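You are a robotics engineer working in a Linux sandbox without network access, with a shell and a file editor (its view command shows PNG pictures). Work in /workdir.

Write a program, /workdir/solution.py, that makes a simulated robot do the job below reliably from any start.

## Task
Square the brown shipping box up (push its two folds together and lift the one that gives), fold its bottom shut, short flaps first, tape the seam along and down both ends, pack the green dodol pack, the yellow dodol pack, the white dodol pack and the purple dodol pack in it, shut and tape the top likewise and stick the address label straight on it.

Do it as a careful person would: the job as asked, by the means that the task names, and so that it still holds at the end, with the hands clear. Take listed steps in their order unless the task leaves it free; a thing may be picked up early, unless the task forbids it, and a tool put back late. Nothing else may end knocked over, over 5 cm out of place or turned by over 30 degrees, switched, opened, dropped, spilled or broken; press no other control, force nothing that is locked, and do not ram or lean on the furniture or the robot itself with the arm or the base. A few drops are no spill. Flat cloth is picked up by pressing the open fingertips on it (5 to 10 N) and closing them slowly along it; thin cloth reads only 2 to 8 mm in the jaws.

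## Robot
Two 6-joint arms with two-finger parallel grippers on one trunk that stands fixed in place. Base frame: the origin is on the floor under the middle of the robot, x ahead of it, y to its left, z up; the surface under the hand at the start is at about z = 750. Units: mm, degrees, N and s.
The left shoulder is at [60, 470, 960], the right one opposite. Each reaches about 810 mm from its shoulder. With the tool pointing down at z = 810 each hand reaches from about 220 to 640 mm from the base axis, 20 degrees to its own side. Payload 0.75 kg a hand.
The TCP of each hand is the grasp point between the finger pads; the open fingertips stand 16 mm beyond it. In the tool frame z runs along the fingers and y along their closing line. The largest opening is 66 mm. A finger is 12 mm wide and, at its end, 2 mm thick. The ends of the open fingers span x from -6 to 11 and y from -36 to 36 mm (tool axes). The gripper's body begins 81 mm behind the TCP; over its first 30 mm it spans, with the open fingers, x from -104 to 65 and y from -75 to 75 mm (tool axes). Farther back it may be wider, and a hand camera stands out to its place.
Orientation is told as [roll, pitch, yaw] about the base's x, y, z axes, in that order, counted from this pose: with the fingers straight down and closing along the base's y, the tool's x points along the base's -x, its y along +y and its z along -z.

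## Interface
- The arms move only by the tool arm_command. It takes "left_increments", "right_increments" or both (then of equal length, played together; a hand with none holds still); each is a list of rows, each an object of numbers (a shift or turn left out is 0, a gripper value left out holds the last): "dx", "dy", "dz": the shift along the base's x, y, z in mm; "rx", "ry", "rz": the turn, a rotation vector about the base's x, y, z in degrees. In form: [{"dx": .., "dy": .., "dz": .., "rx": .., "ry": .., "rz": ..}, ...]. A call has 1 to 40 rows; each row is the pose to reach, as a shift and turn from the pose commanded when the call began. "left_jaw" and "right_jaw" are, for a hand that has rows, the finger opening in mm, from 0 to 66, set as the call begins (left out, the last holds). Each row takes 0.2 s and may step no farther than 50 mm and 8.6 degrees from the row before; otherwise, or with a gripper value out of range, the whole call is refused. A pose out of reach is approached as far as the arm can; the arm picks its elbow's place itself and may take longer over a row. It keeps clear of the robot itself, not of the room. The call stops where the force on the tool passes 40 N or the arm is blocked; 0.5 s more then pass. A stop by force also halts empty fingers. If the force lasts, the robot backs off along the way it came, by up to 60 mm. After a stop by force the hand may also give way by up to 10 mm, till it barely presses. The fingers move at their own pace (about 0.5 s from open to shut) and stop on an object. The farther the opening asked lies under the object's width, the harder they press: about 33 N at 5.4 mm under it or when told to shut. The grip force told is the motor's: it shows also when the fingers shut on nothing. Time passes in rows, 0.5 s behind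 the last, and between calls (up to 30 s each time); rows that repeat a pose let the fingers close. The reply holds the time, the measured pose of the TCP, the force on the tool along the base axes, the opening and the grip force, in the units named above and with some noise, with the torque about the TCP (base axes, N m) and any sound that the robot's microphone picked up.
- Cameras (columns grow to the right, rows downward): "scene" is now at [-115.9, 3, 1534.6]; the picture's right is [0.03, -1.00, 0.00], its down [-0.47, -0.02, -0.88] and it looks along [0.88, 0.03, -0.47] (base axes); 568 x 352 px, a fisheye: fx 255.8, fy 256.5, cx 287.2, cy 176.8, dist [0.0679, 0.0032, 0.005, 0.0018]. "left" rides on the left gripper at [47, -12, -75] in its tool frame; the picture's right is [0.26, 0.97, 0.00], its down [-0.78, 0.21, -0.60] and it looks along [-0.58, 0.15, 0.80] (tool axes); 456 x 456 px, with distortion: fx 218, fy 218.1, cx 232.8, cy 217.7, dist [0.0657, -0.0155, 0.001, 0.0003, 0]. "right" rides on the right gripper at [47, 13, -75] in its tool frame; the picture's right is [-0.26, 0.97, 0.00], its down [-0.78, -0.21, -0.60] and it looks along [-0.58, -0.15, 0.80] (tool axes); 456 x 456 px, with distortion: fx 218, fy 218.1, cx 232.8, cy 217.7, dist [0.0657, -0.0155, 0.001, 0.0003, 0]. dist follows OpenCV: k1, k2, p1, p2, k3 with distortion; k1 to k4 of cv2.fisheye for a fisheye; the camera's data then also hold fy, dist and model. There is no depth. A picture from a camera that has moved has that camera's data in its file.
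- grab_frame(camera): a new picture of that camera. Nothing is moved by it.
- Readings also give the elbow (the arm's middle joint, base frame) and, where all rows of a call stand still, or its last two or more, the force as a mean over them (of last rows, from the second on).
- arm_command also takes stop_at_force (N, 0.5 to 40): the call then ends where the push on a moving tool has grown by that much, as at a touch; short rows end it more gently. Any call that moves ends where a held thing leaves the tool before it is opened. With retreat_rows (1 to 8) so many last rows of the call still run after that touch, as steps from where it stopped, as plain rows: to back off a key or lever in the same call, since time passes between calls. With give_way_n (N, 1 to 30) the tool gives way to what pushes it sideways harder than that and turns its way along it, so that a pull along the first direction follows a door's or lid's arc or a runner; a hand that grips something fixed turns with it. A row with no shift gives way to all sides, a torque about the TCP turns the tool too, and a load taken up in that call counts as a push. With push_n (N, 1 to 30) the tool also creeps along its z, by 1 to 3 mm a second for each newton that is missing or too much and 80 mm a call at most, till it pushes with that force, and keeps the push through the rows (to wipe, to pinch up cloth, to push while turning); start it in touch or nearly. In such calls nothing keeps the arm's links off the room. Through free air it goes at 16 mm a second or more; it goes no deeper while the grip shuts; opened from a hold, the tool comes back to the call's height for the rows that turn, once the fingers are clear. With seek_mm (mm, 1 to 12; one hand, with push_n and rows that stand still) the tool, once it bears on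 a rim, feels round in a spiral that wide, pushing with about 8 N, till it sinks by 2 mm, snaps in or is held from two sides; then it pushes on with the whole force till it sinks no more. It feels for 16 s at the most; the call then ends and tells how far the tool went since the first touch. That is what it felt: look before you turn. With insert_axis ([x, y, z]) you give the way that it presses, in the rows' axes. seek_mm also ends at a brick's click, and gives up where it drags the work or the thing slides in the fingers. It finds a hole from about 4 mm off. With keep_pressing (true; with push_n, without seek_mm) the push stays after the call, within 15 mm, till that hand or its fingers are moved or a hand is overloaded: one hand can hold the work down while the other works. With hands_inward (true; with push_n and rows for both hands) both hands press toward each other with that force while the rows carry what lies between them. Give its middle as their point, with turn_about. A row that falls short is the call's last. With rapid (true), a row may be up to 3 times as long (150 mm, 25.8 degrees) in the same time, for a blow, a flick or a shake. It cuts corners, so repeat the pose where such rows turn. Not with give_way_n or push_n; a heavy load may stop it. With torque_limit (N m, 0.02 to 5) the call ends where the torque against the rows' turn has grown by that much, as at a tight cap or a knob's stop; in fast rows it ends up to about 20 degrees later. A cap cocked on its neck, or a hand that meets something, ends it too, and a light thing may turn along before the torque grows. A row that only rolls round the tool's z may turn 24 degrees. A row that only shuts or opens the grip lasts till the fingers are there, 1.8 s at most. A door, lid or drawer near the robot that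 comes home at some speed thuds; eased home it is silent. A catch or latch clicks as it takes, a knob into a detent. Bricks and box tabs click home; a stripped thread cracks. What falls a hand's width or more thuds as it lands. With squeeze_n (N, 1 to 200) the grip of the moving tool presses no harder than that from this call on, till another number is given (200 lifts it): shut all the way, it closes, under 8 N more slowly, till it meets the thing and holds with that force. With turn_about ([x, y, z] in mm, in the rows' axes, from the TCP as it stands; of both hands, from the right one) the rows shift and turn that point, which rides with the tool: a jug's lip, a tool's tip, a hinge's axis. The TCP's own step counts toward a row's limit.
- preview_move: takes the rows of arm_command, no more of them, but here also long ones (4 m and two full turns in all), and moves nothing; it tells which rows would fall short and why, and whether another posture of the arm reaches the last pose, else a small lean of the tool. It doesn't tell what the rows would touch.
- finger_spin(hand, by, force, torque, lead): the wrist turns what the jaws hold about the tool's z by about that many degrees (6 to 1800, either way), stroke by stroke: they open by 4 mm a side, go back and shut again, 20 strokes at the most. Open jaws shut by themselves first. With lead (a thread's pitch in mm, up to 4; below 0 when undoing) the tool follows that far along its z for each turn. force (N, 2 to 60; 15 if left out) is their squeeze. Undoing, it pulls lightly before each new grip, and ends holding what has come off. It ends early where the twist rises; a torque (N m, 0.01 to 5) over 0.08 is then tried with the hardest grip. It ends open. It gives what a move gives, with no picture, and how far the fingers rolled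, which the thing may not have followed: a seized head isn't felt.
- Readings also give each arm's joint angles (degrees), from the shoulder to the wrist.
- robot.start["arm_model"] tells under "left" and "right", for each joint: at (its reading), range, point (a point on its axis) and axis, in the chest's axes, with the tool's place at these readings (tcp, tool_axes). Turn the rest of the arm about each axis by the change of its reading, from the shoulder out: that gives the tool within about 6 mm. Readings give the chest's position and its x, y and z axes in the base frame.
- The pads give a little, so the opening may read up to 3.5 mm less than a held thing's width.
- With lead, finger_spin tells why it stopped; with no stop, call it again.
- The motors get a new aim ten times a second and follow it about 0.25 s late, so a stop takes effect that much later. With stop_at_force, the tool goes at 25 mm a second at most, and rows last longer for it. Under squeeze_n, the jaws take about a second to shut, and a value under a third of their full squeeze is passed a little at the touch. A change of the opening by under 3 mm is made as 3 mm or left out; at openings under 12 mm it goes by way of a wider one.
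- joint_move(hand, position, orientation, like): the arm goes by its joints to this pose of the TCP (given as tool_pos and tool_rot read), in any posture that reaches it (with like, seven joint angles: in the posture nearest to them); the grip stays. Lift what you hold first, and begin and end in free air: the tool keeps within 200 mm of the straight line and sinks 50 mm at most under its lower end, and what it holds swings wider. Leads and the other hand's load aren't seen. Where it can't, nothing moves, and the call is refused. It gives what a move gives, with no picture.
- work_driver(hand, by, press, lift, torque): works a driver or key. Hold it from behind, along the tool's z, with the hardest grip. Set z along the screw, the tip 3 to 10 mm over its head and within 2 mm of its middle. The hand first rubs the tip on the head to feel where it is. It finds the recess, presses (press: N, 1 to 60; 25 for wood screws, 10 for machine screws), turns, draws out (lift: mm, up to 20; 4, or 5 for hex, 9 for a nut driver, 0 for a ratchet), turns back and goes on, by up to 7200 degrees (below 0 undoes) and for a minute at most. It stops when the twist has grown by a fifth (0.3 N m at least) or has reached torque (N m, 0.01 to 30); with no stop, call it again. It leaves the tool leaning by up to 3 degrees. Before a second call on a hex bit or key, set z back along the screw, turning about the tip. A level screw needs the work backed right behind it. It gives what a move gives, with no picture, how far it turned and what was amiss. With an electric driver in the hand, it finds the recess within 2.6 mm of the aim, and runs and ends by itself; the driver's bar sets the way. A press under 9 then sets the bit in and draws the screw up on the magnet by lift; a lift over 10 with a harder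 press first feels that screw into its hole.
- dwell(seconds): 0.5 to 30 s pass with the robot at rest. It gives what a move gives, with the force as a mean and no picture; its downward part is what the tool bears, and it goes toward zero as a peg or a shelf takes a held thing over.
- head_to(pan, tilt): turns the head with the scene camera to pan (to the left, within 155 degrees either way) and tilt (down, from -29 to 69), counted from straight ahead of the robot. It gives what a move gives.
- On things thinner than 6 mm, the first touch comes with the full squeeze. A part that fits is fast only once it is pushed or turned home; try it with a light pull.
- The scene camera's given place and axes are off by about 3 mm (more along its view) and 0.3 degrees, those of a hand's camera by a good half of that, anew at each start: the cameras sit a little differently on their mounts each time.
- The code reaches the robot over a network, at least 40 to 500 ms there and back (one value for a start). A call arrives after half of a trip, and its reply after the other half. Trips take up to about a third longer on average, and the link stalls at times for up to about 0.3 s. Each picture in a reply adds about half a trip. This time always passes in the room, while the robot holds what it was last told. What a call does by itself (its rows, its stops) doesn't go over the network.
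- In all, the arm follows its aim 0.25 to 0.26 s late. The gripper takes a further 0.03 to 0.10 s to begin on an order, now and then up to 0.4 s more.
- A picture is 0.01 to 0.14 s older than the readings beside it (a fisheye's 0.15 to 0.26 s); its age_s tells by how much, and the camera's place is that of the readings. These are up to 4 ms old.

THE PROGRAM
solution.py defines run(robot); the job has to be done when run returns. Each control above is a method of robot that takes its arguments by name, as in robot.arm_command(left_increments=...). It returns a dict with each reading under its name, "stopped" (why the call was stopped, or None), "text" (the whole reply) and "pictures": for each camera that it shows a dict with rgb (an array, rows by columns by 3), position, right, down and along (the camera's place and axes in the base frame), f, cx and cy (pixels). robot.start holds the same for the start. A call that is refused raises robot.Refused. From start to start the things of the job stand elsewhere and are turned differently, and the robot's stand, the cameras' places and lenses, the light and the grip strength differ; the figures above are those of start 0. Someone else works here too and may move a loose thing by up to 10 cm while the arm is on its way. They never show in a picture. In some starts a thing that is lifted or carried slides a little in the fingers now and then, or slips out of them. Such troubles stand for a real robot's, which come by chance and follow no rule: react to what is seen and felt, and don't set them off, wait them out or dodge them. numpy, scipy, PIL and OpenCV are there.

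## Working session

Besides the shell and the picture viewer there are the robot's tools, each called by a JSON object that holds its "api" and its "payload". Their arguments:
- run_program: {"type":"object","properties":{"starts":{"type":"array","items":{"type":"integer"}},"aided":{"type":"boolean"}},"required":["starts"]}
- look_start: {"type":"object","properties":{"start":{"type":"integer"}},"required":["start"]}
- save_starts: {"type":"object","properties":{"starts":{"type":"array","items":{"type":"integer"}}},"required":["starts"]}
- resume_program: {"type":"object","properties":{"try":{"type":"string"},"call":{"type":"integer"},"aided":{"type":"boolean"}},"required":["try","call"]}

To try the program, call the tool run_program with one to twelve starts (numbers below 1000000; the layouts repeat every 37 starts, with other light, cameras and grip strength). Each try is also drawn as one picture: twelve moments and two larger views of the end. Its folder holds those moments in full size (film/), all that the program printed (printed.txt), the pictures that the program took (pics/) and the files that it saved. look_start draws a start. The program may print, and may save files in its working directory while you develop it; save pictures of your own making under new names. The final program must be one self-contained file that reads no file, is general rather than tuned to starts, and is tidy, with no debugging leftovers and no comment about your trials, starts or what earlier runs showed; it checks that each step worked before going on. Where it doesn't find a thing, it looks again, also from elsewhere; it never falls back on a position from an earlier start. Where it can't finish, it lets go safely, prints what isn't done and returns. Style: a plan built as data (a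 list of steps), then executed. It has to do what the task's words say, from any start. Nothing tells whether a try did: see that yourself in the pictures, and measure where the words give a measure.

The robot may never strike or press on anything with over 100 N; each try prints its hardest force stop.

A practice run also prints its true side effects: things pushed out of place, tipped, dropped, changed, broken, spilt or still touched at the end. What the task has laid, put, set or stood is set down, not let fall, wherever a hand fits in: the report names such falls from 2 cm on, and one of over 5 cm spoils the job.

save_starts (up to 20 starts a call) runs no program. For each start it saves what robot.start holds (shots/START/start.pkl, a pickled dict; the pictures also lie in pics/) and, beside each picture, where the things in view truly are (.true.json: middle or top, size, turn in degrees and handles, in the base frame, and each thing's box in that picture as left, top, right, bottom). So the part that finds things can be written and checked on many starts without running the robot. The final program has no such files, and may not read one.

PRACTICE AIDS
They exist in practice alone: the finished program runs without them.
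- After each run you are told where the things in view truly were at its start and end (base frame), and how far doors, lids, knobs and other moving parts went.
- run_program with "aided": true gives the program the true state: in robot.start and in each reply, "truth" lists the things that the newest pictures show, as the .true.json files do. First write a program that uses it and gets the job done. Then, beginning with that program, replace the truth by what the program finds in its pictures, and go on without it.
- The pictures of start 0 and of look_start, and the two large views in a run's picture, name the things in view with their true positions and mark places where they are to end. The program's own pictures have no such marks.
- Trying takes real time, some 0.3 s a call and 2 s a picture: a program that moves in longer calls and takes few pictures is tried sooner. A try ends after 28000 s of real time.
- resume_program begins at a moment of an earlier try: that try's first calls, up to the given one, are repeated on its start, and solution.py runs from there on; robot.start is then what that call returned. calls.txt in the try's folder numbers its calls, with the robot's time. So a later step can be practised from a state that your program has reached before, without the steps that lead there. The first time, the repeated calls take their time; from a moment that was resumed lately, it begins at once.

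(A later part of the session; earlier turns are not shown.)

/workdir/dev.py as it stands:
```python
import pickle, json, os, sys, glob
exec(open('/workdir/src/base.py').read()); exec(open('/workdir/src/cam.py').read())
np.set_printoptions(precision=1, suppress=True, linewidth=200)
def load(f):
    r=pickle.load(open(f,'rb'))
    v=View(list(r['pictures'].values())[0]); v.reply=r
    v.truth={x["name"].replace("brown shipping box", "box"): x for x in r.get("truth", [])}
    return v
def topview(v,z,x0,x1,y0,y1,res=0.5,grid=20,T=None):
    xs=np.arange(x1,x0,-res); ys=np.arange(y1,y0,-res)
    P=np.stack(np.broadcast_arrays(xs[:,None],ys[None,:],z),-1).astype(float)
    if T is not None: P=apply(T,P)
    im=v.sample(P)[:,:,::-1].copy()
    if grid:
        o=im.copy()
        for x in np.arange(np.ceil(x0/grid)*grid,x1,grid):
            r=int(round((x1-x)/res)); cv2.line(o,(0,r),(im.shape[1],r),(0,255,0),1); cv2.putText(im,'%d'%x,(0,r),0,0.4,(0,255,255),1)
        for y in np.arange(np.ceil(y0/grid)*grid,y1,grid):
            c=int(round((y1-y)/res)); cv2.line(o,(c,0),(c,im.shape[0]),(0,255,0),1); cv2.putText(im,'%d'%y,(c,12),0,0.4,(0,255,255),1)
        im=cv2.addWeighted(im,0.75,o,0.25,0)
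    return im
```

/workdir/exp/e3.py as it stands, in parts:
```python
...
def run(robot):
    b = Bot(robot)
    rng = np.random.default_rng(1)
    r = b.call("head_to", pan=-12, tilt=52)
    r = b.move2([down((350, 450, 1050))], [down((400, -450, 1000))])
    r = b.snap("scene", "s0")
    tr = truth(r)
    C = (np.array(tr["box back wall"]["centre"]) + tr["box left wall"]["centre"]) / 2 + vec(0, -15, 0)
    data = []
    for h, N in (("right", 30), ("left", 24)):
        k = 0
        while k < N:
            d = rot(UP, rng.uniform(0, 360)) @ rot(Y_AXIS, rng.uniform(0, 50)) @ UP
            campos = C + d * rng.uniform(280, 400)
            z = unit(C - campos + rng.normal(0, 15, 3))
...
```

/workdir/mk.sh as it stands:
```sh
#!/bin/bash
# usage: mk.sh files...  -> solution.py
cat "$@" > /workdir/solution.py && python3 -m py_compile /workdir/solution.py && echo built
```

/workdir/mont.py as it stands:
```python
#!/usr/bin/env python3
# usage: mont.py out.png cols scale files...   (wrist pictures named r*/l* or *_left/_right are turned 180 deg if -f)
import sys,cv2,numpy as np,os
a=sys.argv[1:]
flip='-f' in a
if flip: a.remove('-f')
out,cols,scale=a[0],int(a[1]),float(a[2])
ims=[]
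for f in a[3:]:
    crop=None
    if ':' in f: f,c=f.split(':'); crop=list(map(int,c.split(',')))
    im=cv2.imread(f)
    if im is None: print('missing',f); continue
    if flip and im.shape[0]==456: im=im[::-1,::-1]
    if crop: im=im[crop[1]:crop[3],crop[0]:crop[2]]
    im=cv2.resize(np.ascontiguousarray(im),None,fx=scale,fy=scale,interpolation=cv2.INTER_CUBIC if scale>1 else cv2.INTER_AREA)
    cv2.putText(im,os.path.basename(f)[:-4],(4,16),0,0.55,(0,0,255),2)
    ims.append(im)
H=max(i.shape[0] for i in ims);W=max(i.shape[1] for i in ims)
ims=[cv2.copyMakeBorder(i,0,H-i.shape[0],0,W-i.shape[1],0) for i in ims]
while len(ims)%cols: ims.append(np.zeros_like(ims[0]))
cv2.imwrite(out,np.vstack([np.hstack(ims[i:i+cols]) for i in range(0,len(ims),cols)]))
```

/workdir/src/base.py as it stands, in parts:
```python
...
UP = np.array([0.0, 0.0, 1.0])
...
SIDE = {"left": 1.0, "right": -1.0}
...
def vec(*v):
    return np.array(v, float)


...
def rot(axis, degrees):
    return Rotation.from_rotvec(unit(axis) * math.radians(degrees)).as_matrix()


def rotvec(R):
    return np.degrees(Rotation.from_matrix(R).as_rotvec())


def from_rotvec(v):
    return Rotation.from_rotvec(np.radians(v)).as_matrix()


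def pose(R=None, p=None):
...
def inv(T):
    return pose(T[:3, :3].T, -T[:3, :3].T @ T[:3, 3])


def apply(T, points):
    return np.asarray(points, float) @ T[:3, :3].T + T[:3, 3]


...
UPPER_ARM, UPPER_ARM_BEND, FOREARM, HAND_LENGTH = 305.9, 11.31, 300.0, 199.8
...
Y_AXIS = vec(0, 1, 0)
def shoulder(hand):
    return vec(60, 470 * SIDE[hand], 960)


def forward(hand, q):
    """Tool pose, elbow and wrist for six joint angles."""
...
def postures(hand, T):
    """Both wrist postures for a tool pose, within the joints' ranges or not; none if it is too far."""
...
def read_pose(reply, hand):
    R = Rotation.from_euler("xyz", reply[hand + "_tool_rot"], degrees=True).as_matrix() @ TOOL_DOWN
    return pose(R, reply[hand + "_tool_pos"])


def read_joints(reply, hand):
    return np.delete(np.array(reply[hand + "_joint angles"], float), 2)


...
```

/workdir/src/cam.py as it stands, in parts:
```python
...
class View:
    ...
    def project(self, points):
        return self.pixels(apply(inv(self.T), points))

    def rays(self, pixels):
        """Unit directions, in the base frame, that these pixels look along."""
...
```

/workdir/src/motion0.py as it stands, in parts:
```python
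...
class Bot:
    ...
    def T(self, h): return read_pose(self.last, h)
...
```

{"api": "run_program", "payload": {"starts": [26], "aided": true}}

```text
start 26: the program crashed; ended at 5 s after 3 calls; force stops 0; side effects: none; picture: runs/006_start26/film.png
truly, at the start (base frame, mm): brown shipping box middle [440.0, -97.0, 752.0], turned -90.0 degrees; green dodol pack middle [346.0, 207.0, 768.0], turned -170.0 degrees; brown shipping box inside top [398.0, -97.0, 833.0], turned -90.0 degrees; yellow dodol pack middle [330.0, 98.0, 768.0], turned 0.0 degrees; white dodol pack middle [467.0, 196.0, 768.0], turned -100.0 degrees; purple dodol pack middle [448.0, 98.0, 768.0], turned 6.0 degrees; address label middle [563.0, 158.0, 825.0], turned -90.0 degrees; brown shipping box left bottom flap middle [355.0, -67.0, 758.0], turned to 0.0 degrees (shut 90.0, open 0.0); brown shipping box front bottom flap middle [351.0, -97.0, 752.0], turned to 0.0 degrees (shut 90.0, open 0.0); brown shipping box left wall middle [440.0, -67.0, 758.0], turned to 2.0 degrees (shut 90.0, open 0.0); brown shipping box back bottom flap middle [351.0, -257.0, 761.0], turned to 0.0 degrees (shut 90.0, open 0.0); brown shipping box back wall middle [440.0, -257.0, 761.0], turned to 178.0 degrees (shut 90.0, open 0.0); brown shipping box left top flap middle [525.0, -67.0, 758.0], turned to 0.0 degrees (shut 90.0, open 0.0); brown shipping box front top flap middle [529.0, -97.0, 752.0], turned to 0.0 degrees (shut 90.0, open 0.0); brown shipping box back top flap middle [529.0, -257.0, 761.0], turned to 0.0 degrees (shut 90.0, open 0.0); label feeder middle [601.0, 158.0, 787.0], turned -90.0 degrees
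truly, at the end (base frame, mm): brown shipping box middle [440.0, -97.0, 752.0], turned -90.0 degrees; green dodol pack middle [346.0, 207.0, 768.0], turned -170.0 degrees; brown shipping box inside top [398.0, -97.0, 833.0], turned -90.0 degrees; yellow dodol pack middle [330.0, 98.0, 768.0], turned 0.0 degrees; white dodol pack middle [467.0, 196.0, 768.0], turned -100.0 degrees; purple dodol pack middle [448.0, 98.0, 768.0], turned 6.0 degrees; address label middle [563.0, 158.0, 825.0], turned -90.0 degrees; red tape gun middle [459.0, -498.0, 779.0], turned 10.0 degrees; brown shipping box right wall middle [440.0, -288.0, 755.0], turned to 2.0 degrees (shut 90.0, open 0.0); brown shipping box right bottom flap middle [355.0, -287.0, 755.0], turned to -0.0 degrees (shut 90.0, open 0.0); brown shipping box back wall middle [440.0, -257.0, 761.0], turned to 178.0 degrees (shut 90.0, open 0.0); brown shipping box back bottom flap middle [351.0, -257.0, 761.0], turned to 0.0 degrees (shut 90.0, open 0.0); brown shipping box right top flap middle [525.0, -287.0, 755.0], turned to -0.0 degrees (shut 90.0, open 0.0); brown shipping box back top flap middle [529.0, -257.0, 761.0], turned to 0.0 degrees (shut 90.0, open 0.0); dodol bar middle [388.0, -772.0, 769.0], turned -87.0 degrees; dodol bar middle [322.0, -772.0, 769.0], turned -90.0 degrees
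truly, parts that move: brown shipping box left bottom flap turns from 90 (shut) to 0 (open) degrees: 0 at the start, 0 to 0 on the way, 0 at the end; brown shipping box front bottom flap turns from 90 (shut) to 0 (open) degrees: 0 at the start, 0 to 0 on the way, 0 at the end; brown shipping box left wall turns from 90 (shut) to 0 (open) degrees: 2 at the start, 2 to 2 on the way, 2 at the end; brown shipping box back bottom flap turns from 90 (shut) to 0 (open) degrees: 0 at the start, 0 to 0 on the way, 0 at the end; brown shipping box back wall turns from 90 (shut) to 0 (open) degrees: 178 at the start, 178 to 178 on the way, 178 at the end; brown shipping box left top flap turns from 90 (shut) to 0 (open) degrees: 0 at the start, 0 to 0 on the way, 0 at the end; brown shipping box front top flap turns from 90 (shut) to 0 (open) degrees: 0 at the start, 0 to 0 on the way, 0 at the end; brown shipping box back top flap turns from 90 (shut) to 0 (open) degrees: 0 at the start, 0 to 0 on the way, 0 at the end
Traceback (most recent call last):
  File "solution.py", line 307, in run
    C = (np.array(tr["box back wall"]["centre"]) + tr["box left wall"]["centre"]) / 2 + vec(0, -15, 0)
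                                                   ~~^^^^^^^^^^^^^^^^^
KeyError: 'box left wall'
```

```bash
cd /workdir; sed -i 's/    tr = truth(r)$/    tr = dict(truth(robot.start), **truth(r))/' exp/e3.py; ./mk.sh src/base.py src/cam.py src/motion0.py exp/e3.py
```

```text
built
```

{"api": "run_program", "payload": {"starts": [26], "aided": true}}

```text
start 26: the program ran to its end; ended at 312 s after 227 calls; force stops 0; side effects: none; picture: runs/007_start26/film.png
truly, at the start (base frame, mm): brown shipping box middle [440.0, -97.0, 752.0], turned -90.0 degrees; green dodol pack middle [346.0, 207.0, 768.0], turned -170.0 degrees; brown shipping box inside top [398.0, -97.0, 833.0], turned -90.0 degrees; yellow dodol pack middle [330.0, 98.0, 768.0], turned 0.0 degrees; white dodol pack middle [467.0, 196.0, 768.0], turned -100.0 degrees; purple dodol pack middle [448.0, 98.0, 768.0], turned 6.0 degrees; address label middle [563.0, 158.0, 825.0], turned -90.0 degrees; brown shipping box left bottom flap middle [355.0, -67.0, 758.0], turned to 0.0 degrees (shut 90.0, open 0.0); brown shipping box front bottom flap middle [351.0, -97.0, 752.0], turned to 0.0 degrees (shut 90.0, open 0.0); brown shipping box left wall middle [440.0, -67.0, 758.0], turned to 2.0 degrees (shut 90.0, open 0.0); brown shipping box back bottom flap middle [351.0, -257.0, 761.0], turned to 0.0 degrees (shut 90.0, open 0.0); brown shipping box back wall middle [440.0, -257.0, 761.0], turned to 178.0 degrees (shut 90.0, open 0.0); brown shipping box left top flap middle [525.0, -67.0, 758.0], turned to 0.0 degrees (shut 90.0, open 0.0); brown shipping box front top flap middle [529.0, -97.0, 752.0], turned to 0.0 degrees (shut 90.0, open 0.0); brown shipping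 box back top flap middle [529.0, -257.0, 761.0], turned to 0.0 degrees (shut 90.0, open 0.0); label feeder middle [601.0, 158.0, 787.0], turned -90.0 degrees
truly, at the end (base frame, mm): green dodol pack middle [346.0, 207.0, 768.0], turned -170.0 degrees; brown shipping box inside top [398.0, -97.0, 833.0], turned -90.0 degrees; yellow dodol pack middle [330.0, 98.0, 768.0], turned 0.0 degrees; white dodol pack middle [467.0, 196.0, 768.0], turned -100.0 degrees; purple dodol pack middle [448.0, 98.0, 768.0], turned 6.0 degrees; address label middle [563.0, 158.0, 825.0], turned -90.0 degrees; brown shipping box left wall middle [440.0, -67.0, 758.0], turned to 2.0 degrees (shut 90.0, open 0.0); brown shipping box left top flap middle [525.0, -67.0, 758.0], turned to 0.0 degrees (shut 90.0, open 0.0); brown shipping box left bottom flap middle [355.0, -67.0, 758.0], turned to 0.0 degrees (shut 90.0, open 0.0); brown shipping box front top flap middle [529.0, -97.0, 752.0], turned to 0.0 degrees (shut 90.0, open 0.0); brown shipping box front bottom flap middle [351.0, -97.0, 752.0], turned to 0.0 degrees (shut 90.0, open 0.0); brown shipping box back wall middle [440.0, -257.0, 761.0], turned to 178.0 degrees (shut 90.0, open 0.0); brown shipping box back top flap middle [529.0, -257.0, 761.0], turned to 0.0 degrees (shut 90.0, open 0.0); brown shipping box back bottom flap middle [351.0, -257.0, 761.0], turned to 0.0 degrees (shut 90.0, open 0.0); label feeder middle [601.0, 158.0, 787.0], turned -90.0 degrees; shipping box leaflet middle [819.0, -177.0, 883.0], turned -90.0 degrees
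truly, parts that move: brown shipping box left bottom flap turns from 90 (shut) to 0 (open) degrees: 0 at the start, 0 to 0 on the way, 0 at the end; brown shipping box front bottom flap turns from 90 (shut) to 0 (open) degrees: 0 at the start, 0 to 0 on the way, 0 at the end; brown shipping box left wall turns from 90 (shut) to 0 (open) degrees: 2 at the start, 2 to 2 on the way, 2 at the end; brown shipping box back bottom flap turns from 90 (shut) to 0 (open) degrees: 0 at the start, 0 to 0 on the way, 0 at the end; brown shipping box back wall turns from 90 (shut) to 0 (open) degrees: 178 at the start, 178 to 178 on the way, 178 at the end; brown shipping box left top flap turns from 90 (shut) to 0 (open) degrees: 0 at the start, 0 to 0 on the way, 0 at the end; brown shipping box front top flap turns from 90 (shut) to 0 (open) degrees: 0 at the start, 0 to 0 on the way, 0 at the end; brown shipping box back top flap turns from 90 (shut) to 0 (open) degrees: 0 at the start, 0 to 0 on the way, 0 at the end
```

```bash
cd /workdir; R=runs/007_start26; ./mont.py v/a.png 3 1.3 -f $R/g[0-5].png; cat > /tmp/t.py <<'EOF'
exec(open('/workdir/dev.py').read())
np.set_printoptions(precision=2)
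D=pickle.load(open('/workdir/runs/007_start26/data.pkl','rb'))
for h in SIDE:
    d=[x for x in D if x['h']==h]
    E=np.array([x['qr']-x['qs'][-1] for x in d])
    last=np.array([x['qs'][-1]-(x['qs'][-3] if len(x['qs'])>2 else x['q0']) for x in d])
    for j in range(6):
        p=last[:,j]>2; n=last[:,j]<-2
        print(h,j,'pos',p.sum(),'%.2f %.2f'%(E[p,j].mean(),E[p,j].std()),'neg',n.sum(),'%.2f %.2f'%(E[n,j].mean(),E[n,j].std()))
    print('settle',np.abs(np.array([x['q2']-x['q1'] for x in d])).max(0))
EOF
python3 /tmp/t.py
```

```text
left 0 pos 10 -0.01 0.22 neg 14 0.27 0.31
left 1 pos 15 0.51 1.09 neg 22 2.51 0.71
left 2 pos 27 -1.84 0.73 neg 24 -0.78 1.63
left 3 pos 25 0.19 2.25 neg 29 2.94 2.54
left 4 pos 23 1.38 1.50 neg 24 2.74 0.72
left 5 pos 28 -2.77 2.44 neg 28 -0.31 2.08
settle [0. 0. 0. 0. 0. 0.]
right 0 pos 18 -0.23 0.41 neg 16 0.33 0.40
right 1 pos 25 0.03 1.00 neg 30 1.94 1.00
right 2 pos 38 -2.08 1.03 neg 32 -0.69 1.53
right 3 pos 26 -1.05 2.07 neg 31 1.18 1.56
right 4 pos 24 0.83 1.54 neg 38 2.63 1.40
right 5 pos 32 -0.82 1.75 neg 29 0.67 2.21
settle [0. 0. 0. 0. 0. 0.]
```

View /workdir/v/a.png

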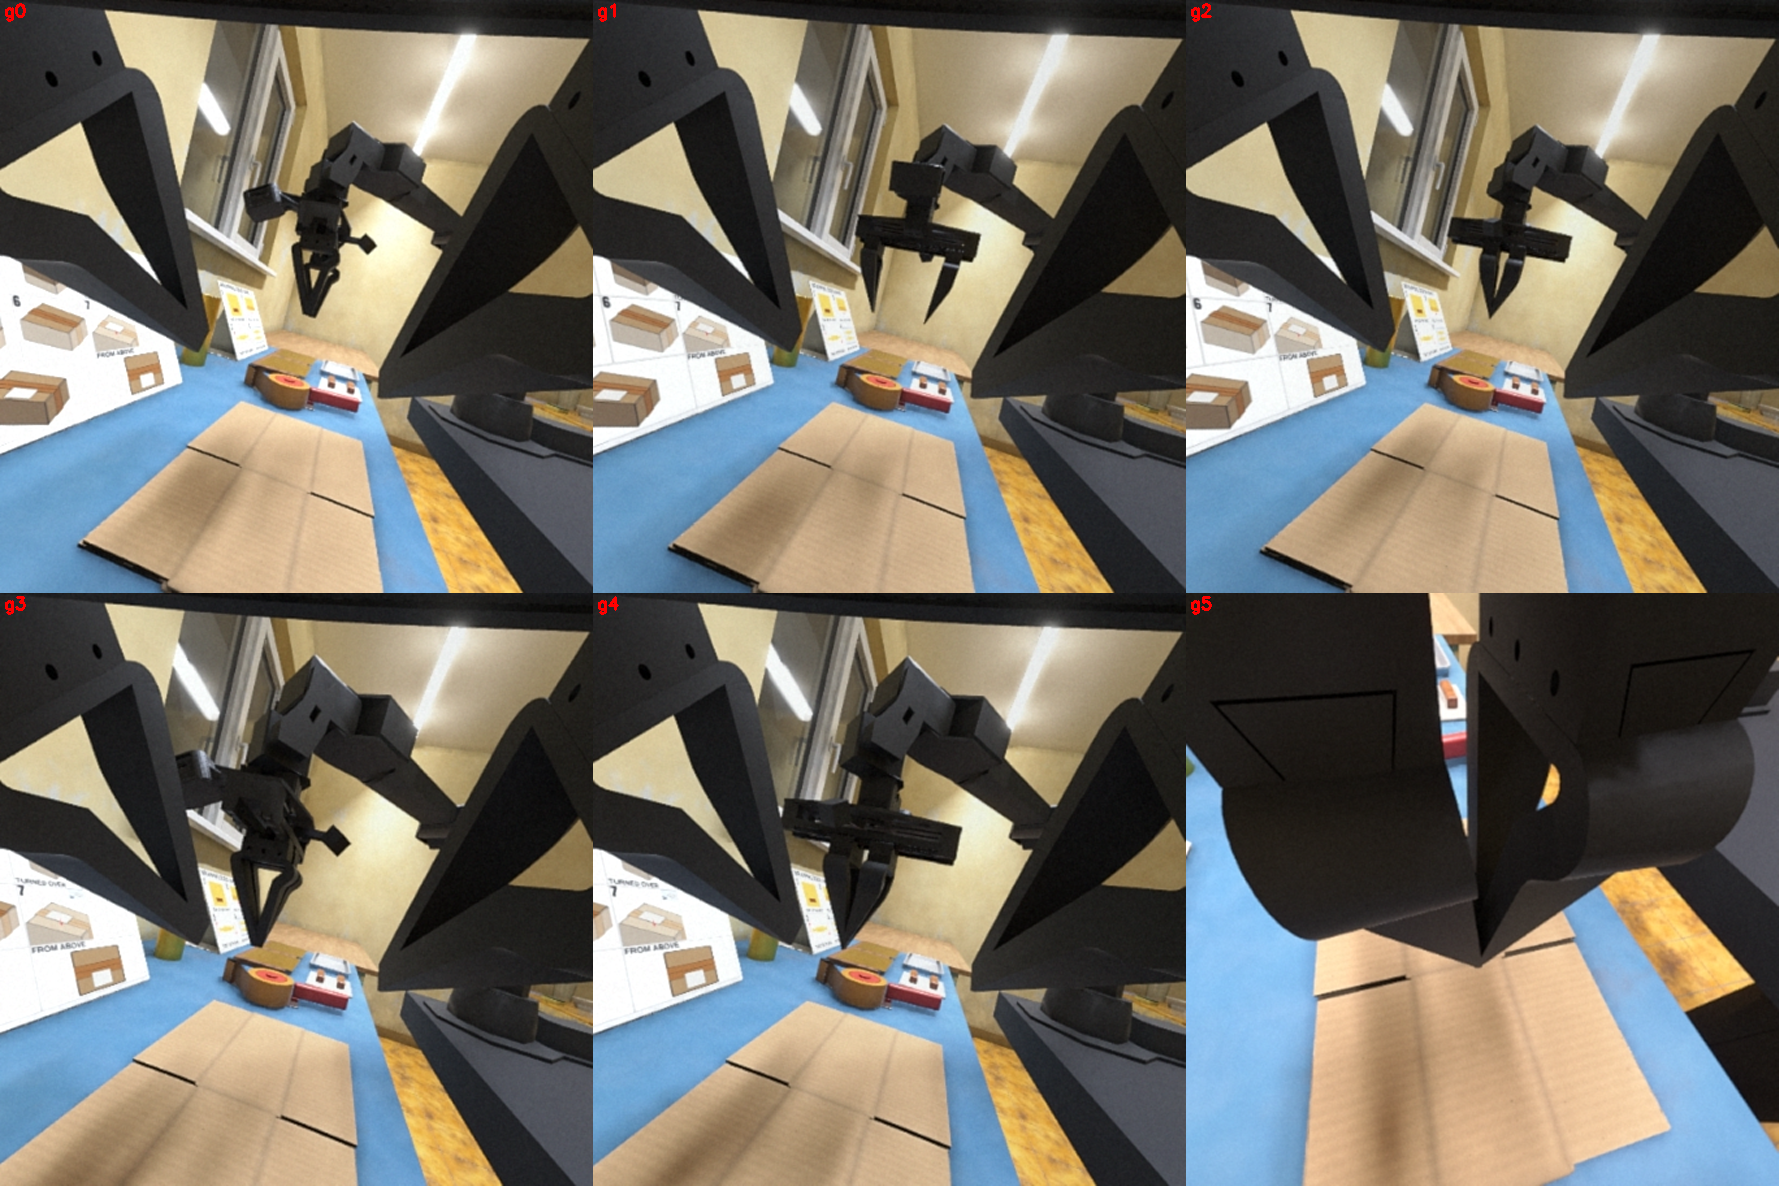

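```bash
cd /workdir; cat > /tmp/t.py <<'EOF'
exec(open('/workdir/dev.py').read())
np.set_printoptions(precision=1)
D=pickle.load(open('/workdir/runs/007_start26/data.pkl','rb'))
st=pickle.load(open('/workdir/shots/26/start.pkl','rb'))
for h in SIDE:
    print(h, st[h+'_tool_pos'],st[h+'_tool_rot'])
    d=[x for x in D if x['h']==h]
    for x in d[::3]:
        C=forward(h,x['qs'][-1])[0]; T=forward(h,x['qr'])[0]
        print(x['qr'],'dq',np.sign(x['qs'][-1]-(x['qs'][-3] if len(x['qs'])>2 else x['q0'])).astype(int),'e',x['qr']-x['qs'][-1],T[:3,3]-C[:3,3],rotvec(C[:3,:3].T@T[:3,:3]))
EOF
python3 /tmp/t.py | sed 's/  */ /g' | awk 'NR<=16 || (NR>25 && NR<45)'
```

```text
left [306.6, 177.8, 1079.7] [0.5, 0.4, 0.0]
[ 70.6 40.3 47.8 -19.4 78.9 -0.9] dq [ 1 1 -1 -1 1 -1] e [-0.4 -1.1 2. 1.1 -0.2 -0.3] [-1.4 5.8 -2. ] [1.1 0.8 0. ]
[ 46.8 33.1 66.7 13.4 52.9 -102.4] dq [-1 1 -1 1 1 -1] e [ 0. 1.6 -0.6 -0.1 1.9 0.1] [ -2.9 2. -15.4] [ 2.8 -0.4 -0.2]
[ 66.3 39.9 62.2 -24.8 42.4 -159.7] dq [ 1 1 1 -1 -1 -1] e [ 0.2 0.6 -1.8 0.3 3.2 0.2] [ 0.1 2.6 -0.7] [ 0.8 -1.9 -0.7]
[ 74.4 52.5 38.3 -38.7 66. -142.6] dq [ 1 1 -1 -1 1 1] e [ 0.1 1.3 -2.2 0.9 2.5 -1.4] [-1.8 1.9 -5. ] [ 0.6 -1.7 0.7]
[ 70.6 29.3 100.2 -105.9 19.9 -83.4] dq [-1 -1 1 -1 -1 1] e [ 0.6 1.9 -0.9 6.4 0.9 -5.9] [ -1.5 1. -17.7] [ 0.5 -2.7 0.5]
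[ 54.2 26.7 91.9 7.5 17.8 -102.4] dq [-1 1 -1 1 1 -1] e [-0.1 1.1 -0.6 0.9 2.7 -1.5] [ -3.7 2.8 -13.8] [ 3.1 -0.8 0.5]
[ 58.9 30. 73.8 -8. 35. -140.8] dq [ 1 1 -1 -1 1 -1] e [-0.2 0.5 -1.1 0.7 2.8 -0.5] [ 0.1 3.9 -4. ] [ 1.3 -1.9 -0.3]
[ 67.1 54.1 33.6 -26.4 72.4 -60.6] dq [ 1 1 -1 1 1 1] e [-0.4 0.9 -1.7 1.4 1.8 -1.9] [ 0.3 2.5 -3.5] [ 1.7 -0.2 0.8]
[ 54. 16.1 94.1 -1.3 30.6 -125.6] dq [-1 -1 1 1 -1 -1] e [ 0.2 2.3 -2.4 0.1 4. -0.2] [ -0.8 -1.9 -13.7] [ 3. -2.4 0.3]
[ 73.1 16.4 99. -58.9 27.8 -122.7] dq [ 1 -1 1 -1 -1 1] e [ 0.2 1.9 -1.3 3.6 2.4 -3.4] [ 1.5 0.6 -15.1] [ 1. -3.1 0.5]
[ 71. 47.1 42.6 -29.5 69.8 -125.3] dq [-1 -1 1 -1 -1 1] e [ 0.2 4.2 -4. 0.7 3.3 -1.2] [ -1.8 -2.3 -25.5] [ 2.3 -2.6 1.3]
[ 89.7 50.9 48.1 -59.7 68.5 -130.8] dq [ 1 -1 1 -1 -1 1] e [-0.1 3.9 -3.5 1.7 2.7 -2.5] [ 1.7 0.6 -26.3] [ 1.2 -3.3 2.1]
[ 69.9 26.8 82.2 -38.1 43.6 -72.6] dq [ 1 -1 -1 -1 1 1] e [-0.3 2. -0. 2.6 0.9 -2.5] [ -1.6 3.7 -25. ] [ 3.4 -1.6 1.2]
[ 65. 35.7 78.8 -43.6 31.3 -80.9] dq [-1 1 -1 1 1 1] e [ 0. 0.1 -0.7 4. 1.8 -4.7] [-2.9 2.6 -3.1] [ 1.7 -1.4 1.1]
[ 77.5 28.7 96.3 -87.5 39. -66.7] dq [ 1 -1 1 -1 1 1] e [ 0. 2. -1.5 4.6 0.3 -4. ] [ 0.5 0.4 -18.4] [ 1.6 -2.9 0.8]
[ 34.5 22.1 59.7 15.4 90.4 100.5] dq [ 1 1 -1 1 1 1] e [ 0.2 -0.2 -0.4 -1.2 0.7 0.5] [-0.2 -3. 2. ] [ 0. -1.2 0.2]
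[ 28.8 10.2 82.4 15.1 73. 129. ] dq [-1 -1 1 1 -1 1] e [ 0.6 2.2 -2.4 -1.8 2. 1.2] [ 4. 2. -6.5] [ 0.6 -2.5 -0. ]
[ 48.3 47.5 37. -0.2 111.5 50.7] dq [ 1 1 -1 -1 1 -1] e [-0.1 -0.8 0.9 0.2 -0.5 0.4] [-0.1 -1.1 2.7] [-0.4 -0.1 0.5]
[-0.7 20.7 82.5 43.2 97.4 29. ] dq [-1 1 1 1 1 -1] e [ 0.2 -0.5 0. -0.2 -0.7 1.2] [1.2 1.2 2.2] [-0.1 -1. 0.7]
[ 27.5 21.5 73.6 17.3 81.4 108.8] dq [ 1 1 -1 -1 1 1] e [ 0.3 -0.6 0.1 -1. 0.5 0.6] [-2.1 -2.1 3.7] [-0.2 -0.9 0. ]
[ 30.9 8.5 84.5 12.4 70.6 141.6] dq [ 1 -1 1 -1 -1 1] e [ 0.5 1.9 -2. -1.5 2.1 1.4] [ 2.4 0.8 -6.1] [ 0.4 -2.5 0.4]
[ 34.2 -16.1 146.2 57.1 14. 10. ] dq [-1 -1 1 1 -1 -1] e [ 0.4 -0.6 -0.4 -4. 0.3 4.2] [-1. 1.1 3.6] [ 0. 0.1 -0.1]
[ 22.8 39.9 39.9 25.8 104.6 116.8] dq [-1 -1 1 1 -1 -1] e [ 0.7 3.1 -3.1 -1.6 1.5 1.6] [ 4.3 2.6 -15.2] [ 1. -2.2 1.4]
[ 40. 34.5 41.9 6. 108.6 71.4] dq [-1 -1 1 1 1 -1] e [ 0.3 1.7 -0.6 -0.8 -0.3 0.5] [ 3.7 3.1 -12.5] [ 1.1 -0.4 0.6]
[ 21.8 -9.5 123.9 40.8 47.7 41.8] dq [ 1 -1 1 -1 -1 1] e [ 0. 0.2 -0.4 -0.1 0. 1. ] [1.8 0.9 1.2] [-0.1 -0. 0.8]
[11.1 38.8 69.7 42. 96.5 58.6] dq [-1 1 -1 1 1 -1] e [ 0.2 -1.3 1.5 -0.5 -1.2 0.7] [-2.4 0.4 2.1] [-0.5 -1. 0.7]
[15.2 3.4 95.4 30. 86.1 27.3] dq [-1 -1 -1 -1 1 1] e [-0.1 -0.1 0.8 0.4 -0.6 0. ] [-1. 0.4 -3. ] [-0.4 0.2 0.5]
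[ 34. -8.1 127.3 10.6 38.8 0.5] dq [ 1 1 -1 -1 -1 1] e [-0.9 -0.9 0.8 2.3 0.6 -2.4] [-4.5 -3.5 0.9] [-1.1 0.4 0.2]
[ 25.5 32. 67.1 6. 96.5 -76.1] dq [-1 -1 1 1 -1 -1] e [-0.2 3.1 -2.6 0.8 3. 0.3] [ -0.5 1.1 -10.7] [-3.7 -0. 0.4]
[ 55.6 31.5 69.7 -21.7 92.3 -54.3] dq [ 1 -1 1 -1 -1 1] e [-0.6 2.5 -2.3 1.2 2.5 -1.3] [ 0.4 -0.9 -9.5] [-3.1 0.6 -0.9]
[ 37.6 39. 51.4 0.8 101.6 -21.3] dq [ 1 1 -1 -1 -1 1] e [-0.5 -0.3 0.3 0.9 0.7 -0.6] [-1.8 -3. 1.4] [-1.2 0.3 -0.3]
[ 50.4 -10.8 124.3 -32. 47.3 -90.1] dq [-1 -1 1 1 1 1] e [-0.1 1.4 -1.6 2.7 2.6 -2.9] [-2.2 -0. -4.9] [-2.6 -1.8 -0.9]
[ 50.9 14.9 82.5 -20.9 76.7 -107.8] dq [ 1 -1 1 -1 -1 1] e [-0.1 3. -3.4 0.9 4. -1.2] [ 0.8 2.2 -6.5] [-3.2 -1.8 -0.7]
[ 56.4 -15.6 132.3 -44.8 39.8 -132.5] dq [-1 -1 1 -1 -1 1] e [ 1.3 1.4 -2.1 1.6 3.8 -1. ] [-1.4 2.6 0.7] [-1.3 -2.2 -0.3]
```

```bash
cd /workdir; cat > /tmp/fit.py <<'EOF'
exec(open('/workdir/dev.py').read())
np.set_printoptions(precision=2)
D=pickle.load(open('/workdir/runs/007_start26/data.pkl','rb'))
def frames(h,q):
    s=-SIDE[h]; R=rot(UP,s*q[0]); S=shoulder(h)
    ax=[s*UP,R[:,1],R[:,1]]
    e=S+R@rot(Y_AXIS,q[1]+UPPER_ARM_BEND)@(UP*UPPER_ARM)
    R=R@rot(Y_AXIS,q[1]+q[2]); w=e+R[:,2]*FOREARM
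    ax.append(s*R[:,2]); R=R@rot(UP,s*q[3]); ax.append(R[:,1]); R=R@rot(Y_AXIS,q[4]); ax.append(s*R[:,2]); R=R@rot(UP,s*q[5])
    return np.array(ax),np.array([S,S,e,w,w,w]),R
def tau(h,q):
    ax,o,R=frames(h,q)
    S,e,w=o[0],o[2],o[3]
    ms=[(0.8,S+0.75*(e-S),1),(0.75,e+0.55*(w-e),2),(0.9,w+R@vec(-8,0,80),5)]
    t=np.zeros(6)
    for m,c,last in ms:
        for j in range(last+1): t[j]+=np.dot(ax[j],np.cross((c-o[j])/1000,vec(0,0,-9.81*m)))
    return t
def nearest(h,T,q): return min(postures(h,T),key=lambda p:np.abs(p-q)[3:].sum())
for h in SIDE:
    d=[x for x in D if x['h']==h]
    for x in d:
        x['Ts']=[forward(h,q)[0] for q in x['qs'][-8:]]; x['tau']=np.array([tau(h,q) for q in x['qs'][-8:]])
        x['qa']=x['q0'] if len(x['qs'])<=8 else x['qs'][-9]
    cache={}
    def res(p):
        a,d0,d1=p[:6],p[6:12],p[12:18]
        key=tuple(p[18:])
        if key not in cache:
            cache[key]=[[nearest(h,pose(T[:3,:3]@from_rotvec(p[21:24]),T[:3,3]+p[18:21]),q) for T,q in zip(x['Ts'],x['qs'][-8:])] for x in d]
        out=[]
        for x,Q in zip(d,cache[key]):
            q=x['qa'].copy()
            for qc,t in zip(Q,x['tau']):
                s=qc+a*t; w=d0+d1*np.abs(t); q=np.clip(q,s-w,s+w)
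            out.append(q-x['qr'])
        return np.concatenate(out+[p[[0,12,5,17]]*0.5])
    p0=np.r_[np.ones(6)*0.3,np.ones(6)*0.7,np.ones(6)*0.1,np.zeros(6)]
    f=least_squares(res,p0,loss='soft_l1',f_scale=0.5,max_nfev=15,diff_step=None)
    print(h,'sag',f.x[:6],'d0',f.x[6:12],'d1',f.x[12:18],'off',f.x[18:])
    r=f.fun[:-4].reshape(-1,6); print('rms',r.std(0),'tau',np.abs([x['tau'][-1] for x in d]).mean(0))
    print(r[:14])
EOF
time python3 /tmp/fit.py
```

```text
left sag [ 0.06  0.2   0.49  1.25  0.69 -0.46] d0 [ 0.21  0.18 -1.48  0.54  0.42  0.32] d1 [ 0.02  0.12 -0.14 -0.87 -0.08  0.14] off [-1.07  1.07  6.96  0.85 -0.7   0.11]
rms [0.1  0.26 0.73 0.6  0.29 0.62] tau [0.   8.62 3.98 0.2  0.31 0.03]
[[-0.04  0.58 -1.44  0.48 -0.33 -0.07]
 [ 0.05  0.97 -2.14 -0.11  0.46 -0.21]
 [-0.02  0.3  -1.1   0.49  0.15 -0.06]
 [-0.04  0.1  -1.09 -0.01  0.56 -0.05]
 [-0.01 -0.05 -0.65  0.09 -0.11 -0.35]
 [-0.07  0.08  0.19 -0.16  0.52  0.12]
 [ 0.   -0.21  0.49 -0.15 -0.16  0.17]
 [-0.03  0.09  0.35 -0.06  0.18  0.31]
 [-0.07  0.03  0.45  0.06  0.16  0.14]
 [-0.1   0.17 -0.9   0.15  0.15 -0.23]
 [-0.05 -0.11  1.03  0.23 -0.01 -0.08]
 [-0.01  0.16 -0.73  0.05 -0.05  0.36]
 [ 0.12 -0.04  0.21  0.79  0.01 -0.88]
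 [ 0.04 -0.2   0.48 -0.32 -0.02  0.38]]
right sag [0.   0.19 0.06 0.7  0.35 0.07] d0 [ 0.19  0.65 -0.36  0.24  0.37  0.32] d1 [ 0.    0.07  0.27  0.14 -0.11  0.09] off [-0.76  0.46  9.55 -1.04 -0.8  -0.01]
rms [0.14 0.22 0.29 0.23 0.22 0.24] tau [0.   6.49 3.75 0.19 0.12 0.01]
[[ 0.12 -0.05  0.13 -0.23 -0.45  0.14]
 [-0.1  -0.05  0.29  0.29 -0.19 -0.05]
 [-0.04 -0.02  0.    0.05  0.1  -0.3 ]
 [ 0.29 -0.33  0.43 -0.23 -0.3   0.21]
 [ 0.1  -0.22  0.24  0.04 -0.17  0.16]
 [ 0.29 -0.23  0.17  0.09  0.14 -0.06]
 [ 0.03 -0.19  0.69  0.17 -0.47 -0.01]
 [ 0.15  0.1   0.01 -0.01 -0.11  0.08]
 [ 0.12  0.3   0.33  0.07 -0.13  0.44]
 [-0.19  0.28 -0.09  0.2   0.02 -0.14]
 [ 0.09  0.08 -0.09 -0.12 -0.04 -0.01]
 [ 0.03 -0.05  0.21  0.03 -0.1  -0.2 ]
 [ 0.09  0.09  0.08 -0.09 -0.27  0.26]
 [ 0.02 -0.02  0.1   0.26 -0.27 -0.6 ]]
real	0m2.:00s
user	0m5.408s
sys	0m0.040s
```

```bash
cd /workdir; cat > /tmp/t.py <<'EOF'
exec(open('/workdir/dev.py').read())
R='/workdir/runs/007_start26/'
best=[]
for k in range(30):
    v=load(R+'r%02d.pkl'%k); best.append((np.linalg.norm(v.T[:2,3]-[440,-177]),k))
print(sorted(best)[:4])
ims=[]
for _,k in sorted(best)[:2]:
    v=load(R+'r%02d.pkl'%k); print(v.T[:3,3],v.f)
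    ims.append(topview(v,761,290,590,-390,40,0.46,20))
cv2.imwrite('/workdir/v/a.png',np.hstack(ims))
EOF
python3 /tmp/t.py
```

```text
[(np.float64(3.8052595180881004), 28), (np.float64(4.243819034784592), 23), (np.float64(7.142128534267634), 24), (np.float64(16.79196236298785), 5)]
[ 440.2 -173.2 1104.4] [218.  218.1]
[ 436.5 -174.6 1074. ] [218.  218.1]
```

View /workdir/v/a.png

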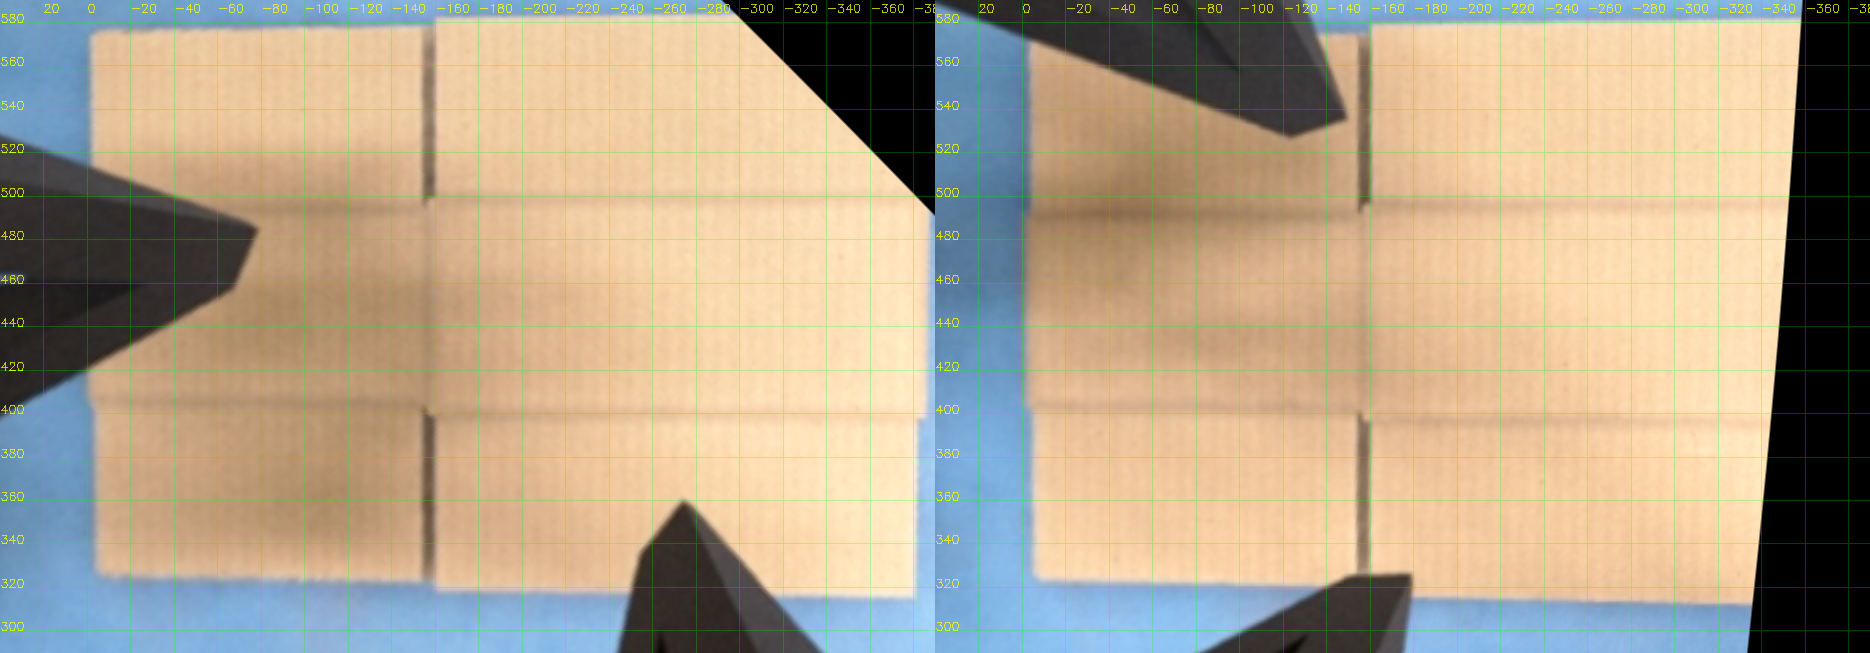

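```bash
cd /workdir; cat > src/boxmodel.py <<'EOF'

# ---------------------------------------------------------------- the box as twelve hinged plates

TABLE_Z = 750.0
LENGTH, WIDTH, BOARD, FLAP, SLOT = 220.0, 160.0, 3.5, 81.0, 3.0
HALF_HEIGHT = (48.0, 44.0, 48.0, 44.0)
BOTTOM, TOP = 0, 1


def box_plates(square, flaps):
    """Middles, axes and half sizes of the four walls and eight flaps in the box's own frame.

    x runs along the long walls and z toward the top. `square` is 90 when squared up; flaps[end][wall]
    is 0 for a flap in line with its wall and 90 for a shut one. Walls 0 and 2 are the long ones.
    """
    a = math.radians(square)
    across = vec(-math.cos(a), math.sin(a), 0)
    outward = vec(math.sin(a), math.cos(a), 0)
    x, y = vec(1, 0, 0), vec(0, 1, 0)
    middle = np.array([-across * WIDTH / 2, -x * LENGTH / 2, across * WIDTH / 2, x * LENGTH / 2])
    normal = np.array([-y, -outward, y, outward])
    along = np.array([x, across, x, across])
    middle = middle + normal * BOARD / 2
    height = np.array(HALF_HEIGHT)
    half = vec(LENGTH, WIDTH, LENGTH, WIDTH) / 2
    up = np.tile(UP, (4, 1))
    middles, axes = [middle], [np.stack([along, up, normal], -1)]
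    sizes = [np.c_[half, height, np.full(4, BOARD / 2)]]
    for end, sign in ((BOTTOM, -1), (TOP, 1)):
        t = np.radians(flaps[end])[:, None]
        out = sign * up * np.cos(t) - normal * np.sin(t)
        middles.append(middle + sign * up * height[:, None] + out * FLAP / 2)
        axes.append(np.stack([along, out, normal * np.cos(t) + sign * up * np.sin(t)], -1))
        sizes.append(np.c_[half - SLOT, np.full(4, FLAP / 2), np.full(4, BOARD / 2)])
    return np.concatenate(middles), np.concatenate(axes), np.concatenate(sizes)


class Box:
    def __init__(self, T, square=90.0, flaps=None):
        self.T, self.square = T, square
        self.flaps = np.zeros((2, 4)) if flaps is None else np.array(flaps, float)

    def plates(self):
        middles, axes, sizes = box_plates(self.square, self.flaps)
        return apply(self.T, middles), self.T[:3, :3] @ axes, sizes


def hits(plates, origin, rays):
    """Distance along each ray to each plate; infinite where it misses."""
    middles, axes, sizes = plates
    o = np.einsum("pi,pij->pj", origin - middles, axes)
    d = np.einsum("ni,pij->npj", rays, axes)
    d = np.where(np.abs(d) < 1e-9, 1e-9, d)
    a, b = (-sizes - o) / d, (sizes - o) / d
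    near, far = np.minimum(a, b).max(-1), np.maximum(a, b).min(-1)
    return np.where((near <= far) & (near > 0), near, np.inf)

EOF
cat >> dev.py <<'EOF'
exec(open('/workdir/src/boxmodel.py').read())
def draw_plates(v,plates,im=None,s=2,col=(0,255,0)):
    if im is None: im=cv2.resize(v.rgb[:,:,::-1],None,fx=s,fy=s,interpolation=cv2.INTER_CUBIC)
    M,A,S=plates
    for m,a,z in zip(M,A,S):
        c=[m+a@(z*[i,j,1]) for i,j in((-1,-1),(1,-1),(1,1),(-1,1),(-1,-1))]
        P=np.concatenate([np.linspace(c[i],c[i+1],30) for i in range(4)])
        d=P-v.T[:3,3]; L=np.linalg.norm(d,axis=1)
        vis=hits(plates,v.T[:3,3],d/L[:,None]).min(1)>L-8
        for p in v.project(P[vis]):
            if abs(p).max()<3000: cv2.circle(im,tuple(np.round((p+0.5)*s-0.5).astype(int).tolist()),0 if s<2 else 1,col,-1)
    return im
def flat_box(x,y,yaw):
    R=rot(UP,yaw+90)@np.column_stack([(0,1,0),(0,0,1),(1,0,0)])
    a=math.radians(2)
    return Box(pose(R,vec(x,y,753.5)+R@vec(-80*math.cos(a),80*math.sin(a),0)),2)
EOF
cat > /tmp/cal.py <<'EOF'
exec(open('/workdir/dev.py').read())
from scipy.ndimage import map_coordinates, gaussian_filter
def rim(plates, spacing=8):
    M,A,S=plates; idx=[];loc=[];dirs=[];outs=[]
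    for i in range(len(M)):
        for ax in (0,1):
            n=max(2,int(2*S[i,ax]/spacing)); t=(np.arange(n)+0.5)/n*2-1
            for sg in (-1,1):
                for f in (-1,1):
                    l=np.zeros((n,3)); l[:,ax]=t; l[:,1-ax]=sg; l[:,2]=f
                    d=np.zeros((n,3)); d[:,ax]=1
                    idx+=[i]*n; loc.append(l); dirs.append(d)
    idx=np.array(idx); loc=np.concatenate(loc); dirs=np.concatenate(dirs)
    return M[idx]+np.einsum('nij,nj->ni',A[idx],loc*S[idx]), np.einsum('nij,nj->ni',A[idx],dirs)
def outline(v,plates):
    P,D=rim(plates)
    px=v.project(P); t=v.project(P+D)-px; t/=np.linalg.norm(t,axis=1,keepdims=True)+1e-9
    n=np.c_[t[:,1],-t[:,0]]
    h,w=v.rgb.shape[:2]
    ok=(px>4).all(1)&(px[:,0]<w-5)&(px[:,1]<h-5)
    P,px,n=P[ok],px[ok],n[ok]
    H=lambda s: np.isfinite(hits(plates,v.T[:3,3],v.rays(px+n*s)).min(1))
    a,b=H(0.4),H(-0.4); a2,b2=H(5),H(-5)
    k=(a!=b)&(a==a2)&(b==b2)
    n[a]*=-1
    return P[k],px[k],n[k]
def fit(v,box):
    img=v.rgb.astype(float)
    s=img.sum(2)+30
    g=gaussian_filter((img[...,0]-img[...,2]),0.8)
    val=gaussian_filter(img.max(2),0.8)
    T0=v.T.copy(); plates=box.plates()
    for rng in (30,14,6,3,3):
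        P,px,n=outline(v,plates)
        t=np.arange(-rng-3,rng+3.1,0.5)
        Q=px[:,None]+n[:,None]*t[None,:,None]
        S=map_coordinates(g,[Q[...,1],Q[...,0]],order=1,mode='nearest')
        V=map_coordinates(val,[Q[...,1],Q[...,0]],order=1,mode='nearest')
        inn,out=S[:,:-12],S[:,12:]
        e=(S[:,5:-7]-S[:,7:-5])*(inn>20)*(out<-15)
        j=e.argmax(1); ok=(e.max(1)>6)&(j>0)&(j<e.shape[1]-1)
        j=np.clip(j,1,e.shape[1]-2); r=np.arange(len(j))
        den=e[r,j-1]-2*e[r,j]+e[r,j+1]
        off=t[6:-6][j]+0.5*np.clip(0.5*(e[r,j-1]-e[r,j+1])/np.minimum(den,-1e-6),-1,1)
        tgt=px+n*off[:,None]
        def res(p):
            v.T=pose(from_rotvec(p[:3])@T0[:3,:3],T0[:3,3]+p[3:])
            return np.r_[((v.project(P[ok])-tgt[ok])*n[ok]).sum(1),p[:3]/5,p[3:]/20]
        f=least_squares(res,np.zeros(6),loss='soft_l1',f_scale=0.5); res(f.x)
    cov=np.linalg.inv(f.jac.T@f.jac)
    return T0,v.T.copy(),np.median(np.abs(f.fun)),ok.sum(),np.sqrt(np.diag(cov))
if __name__=='__main__':
    R=sys.argv[1]; box=flat_box(*map(float,sys.argv[2:5])); out=[]; ims=[]
    for f in sorted(glob.glob(R+'/[rl][0-9][0-9].pkl')):
        v=load(f); h='right' if os.path.basename(f)[0]=='r' else 'left'
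        T0,T1,m,n,sd=fit(v,box)
        Tr=read_pose(v.reply,h); Tt=T1@inv(T0)@Tr
        out.append(dict(h=h,q=read_joints(v.reply,h),Tr=Tr,Tt=Tt,C0=T0,C1=T1,sd=sd))
        if len(sys.argv)>5: print(os.path.basename(f)[:3],read_joints(v.reply,h).round(0),'dp',Tt[:3,3]-Tr[:3,3],'dr',rotvec(Tt[:3,:3]@Tr[:3,:3].T),'%.2f'%m,n,sd.max().round(1))
        ims.append(draw_plates(v,box.plates(),s=1))
    pickle.dump(out,open(R+'/cal.pkl','wb'))
    cv2.imwrite('/workdir/v/a.png',np.hstack(ims[:3]))
EOF
python3 /tmp/cal.py runs/007_start26 440 -97 -90 v | sed 's/  */ /g' | awk 'NR%2==0'
```

```text
Traceback (most recent call last):
  File "/tmp/cal.py", line 57, in <module>
    Tr=read_pose(v.reply,h); Tt=T1@inv(T0)@Tr
  File "<string>", line 128, in read_pose
KeyError: 'left_tool_rot'
```

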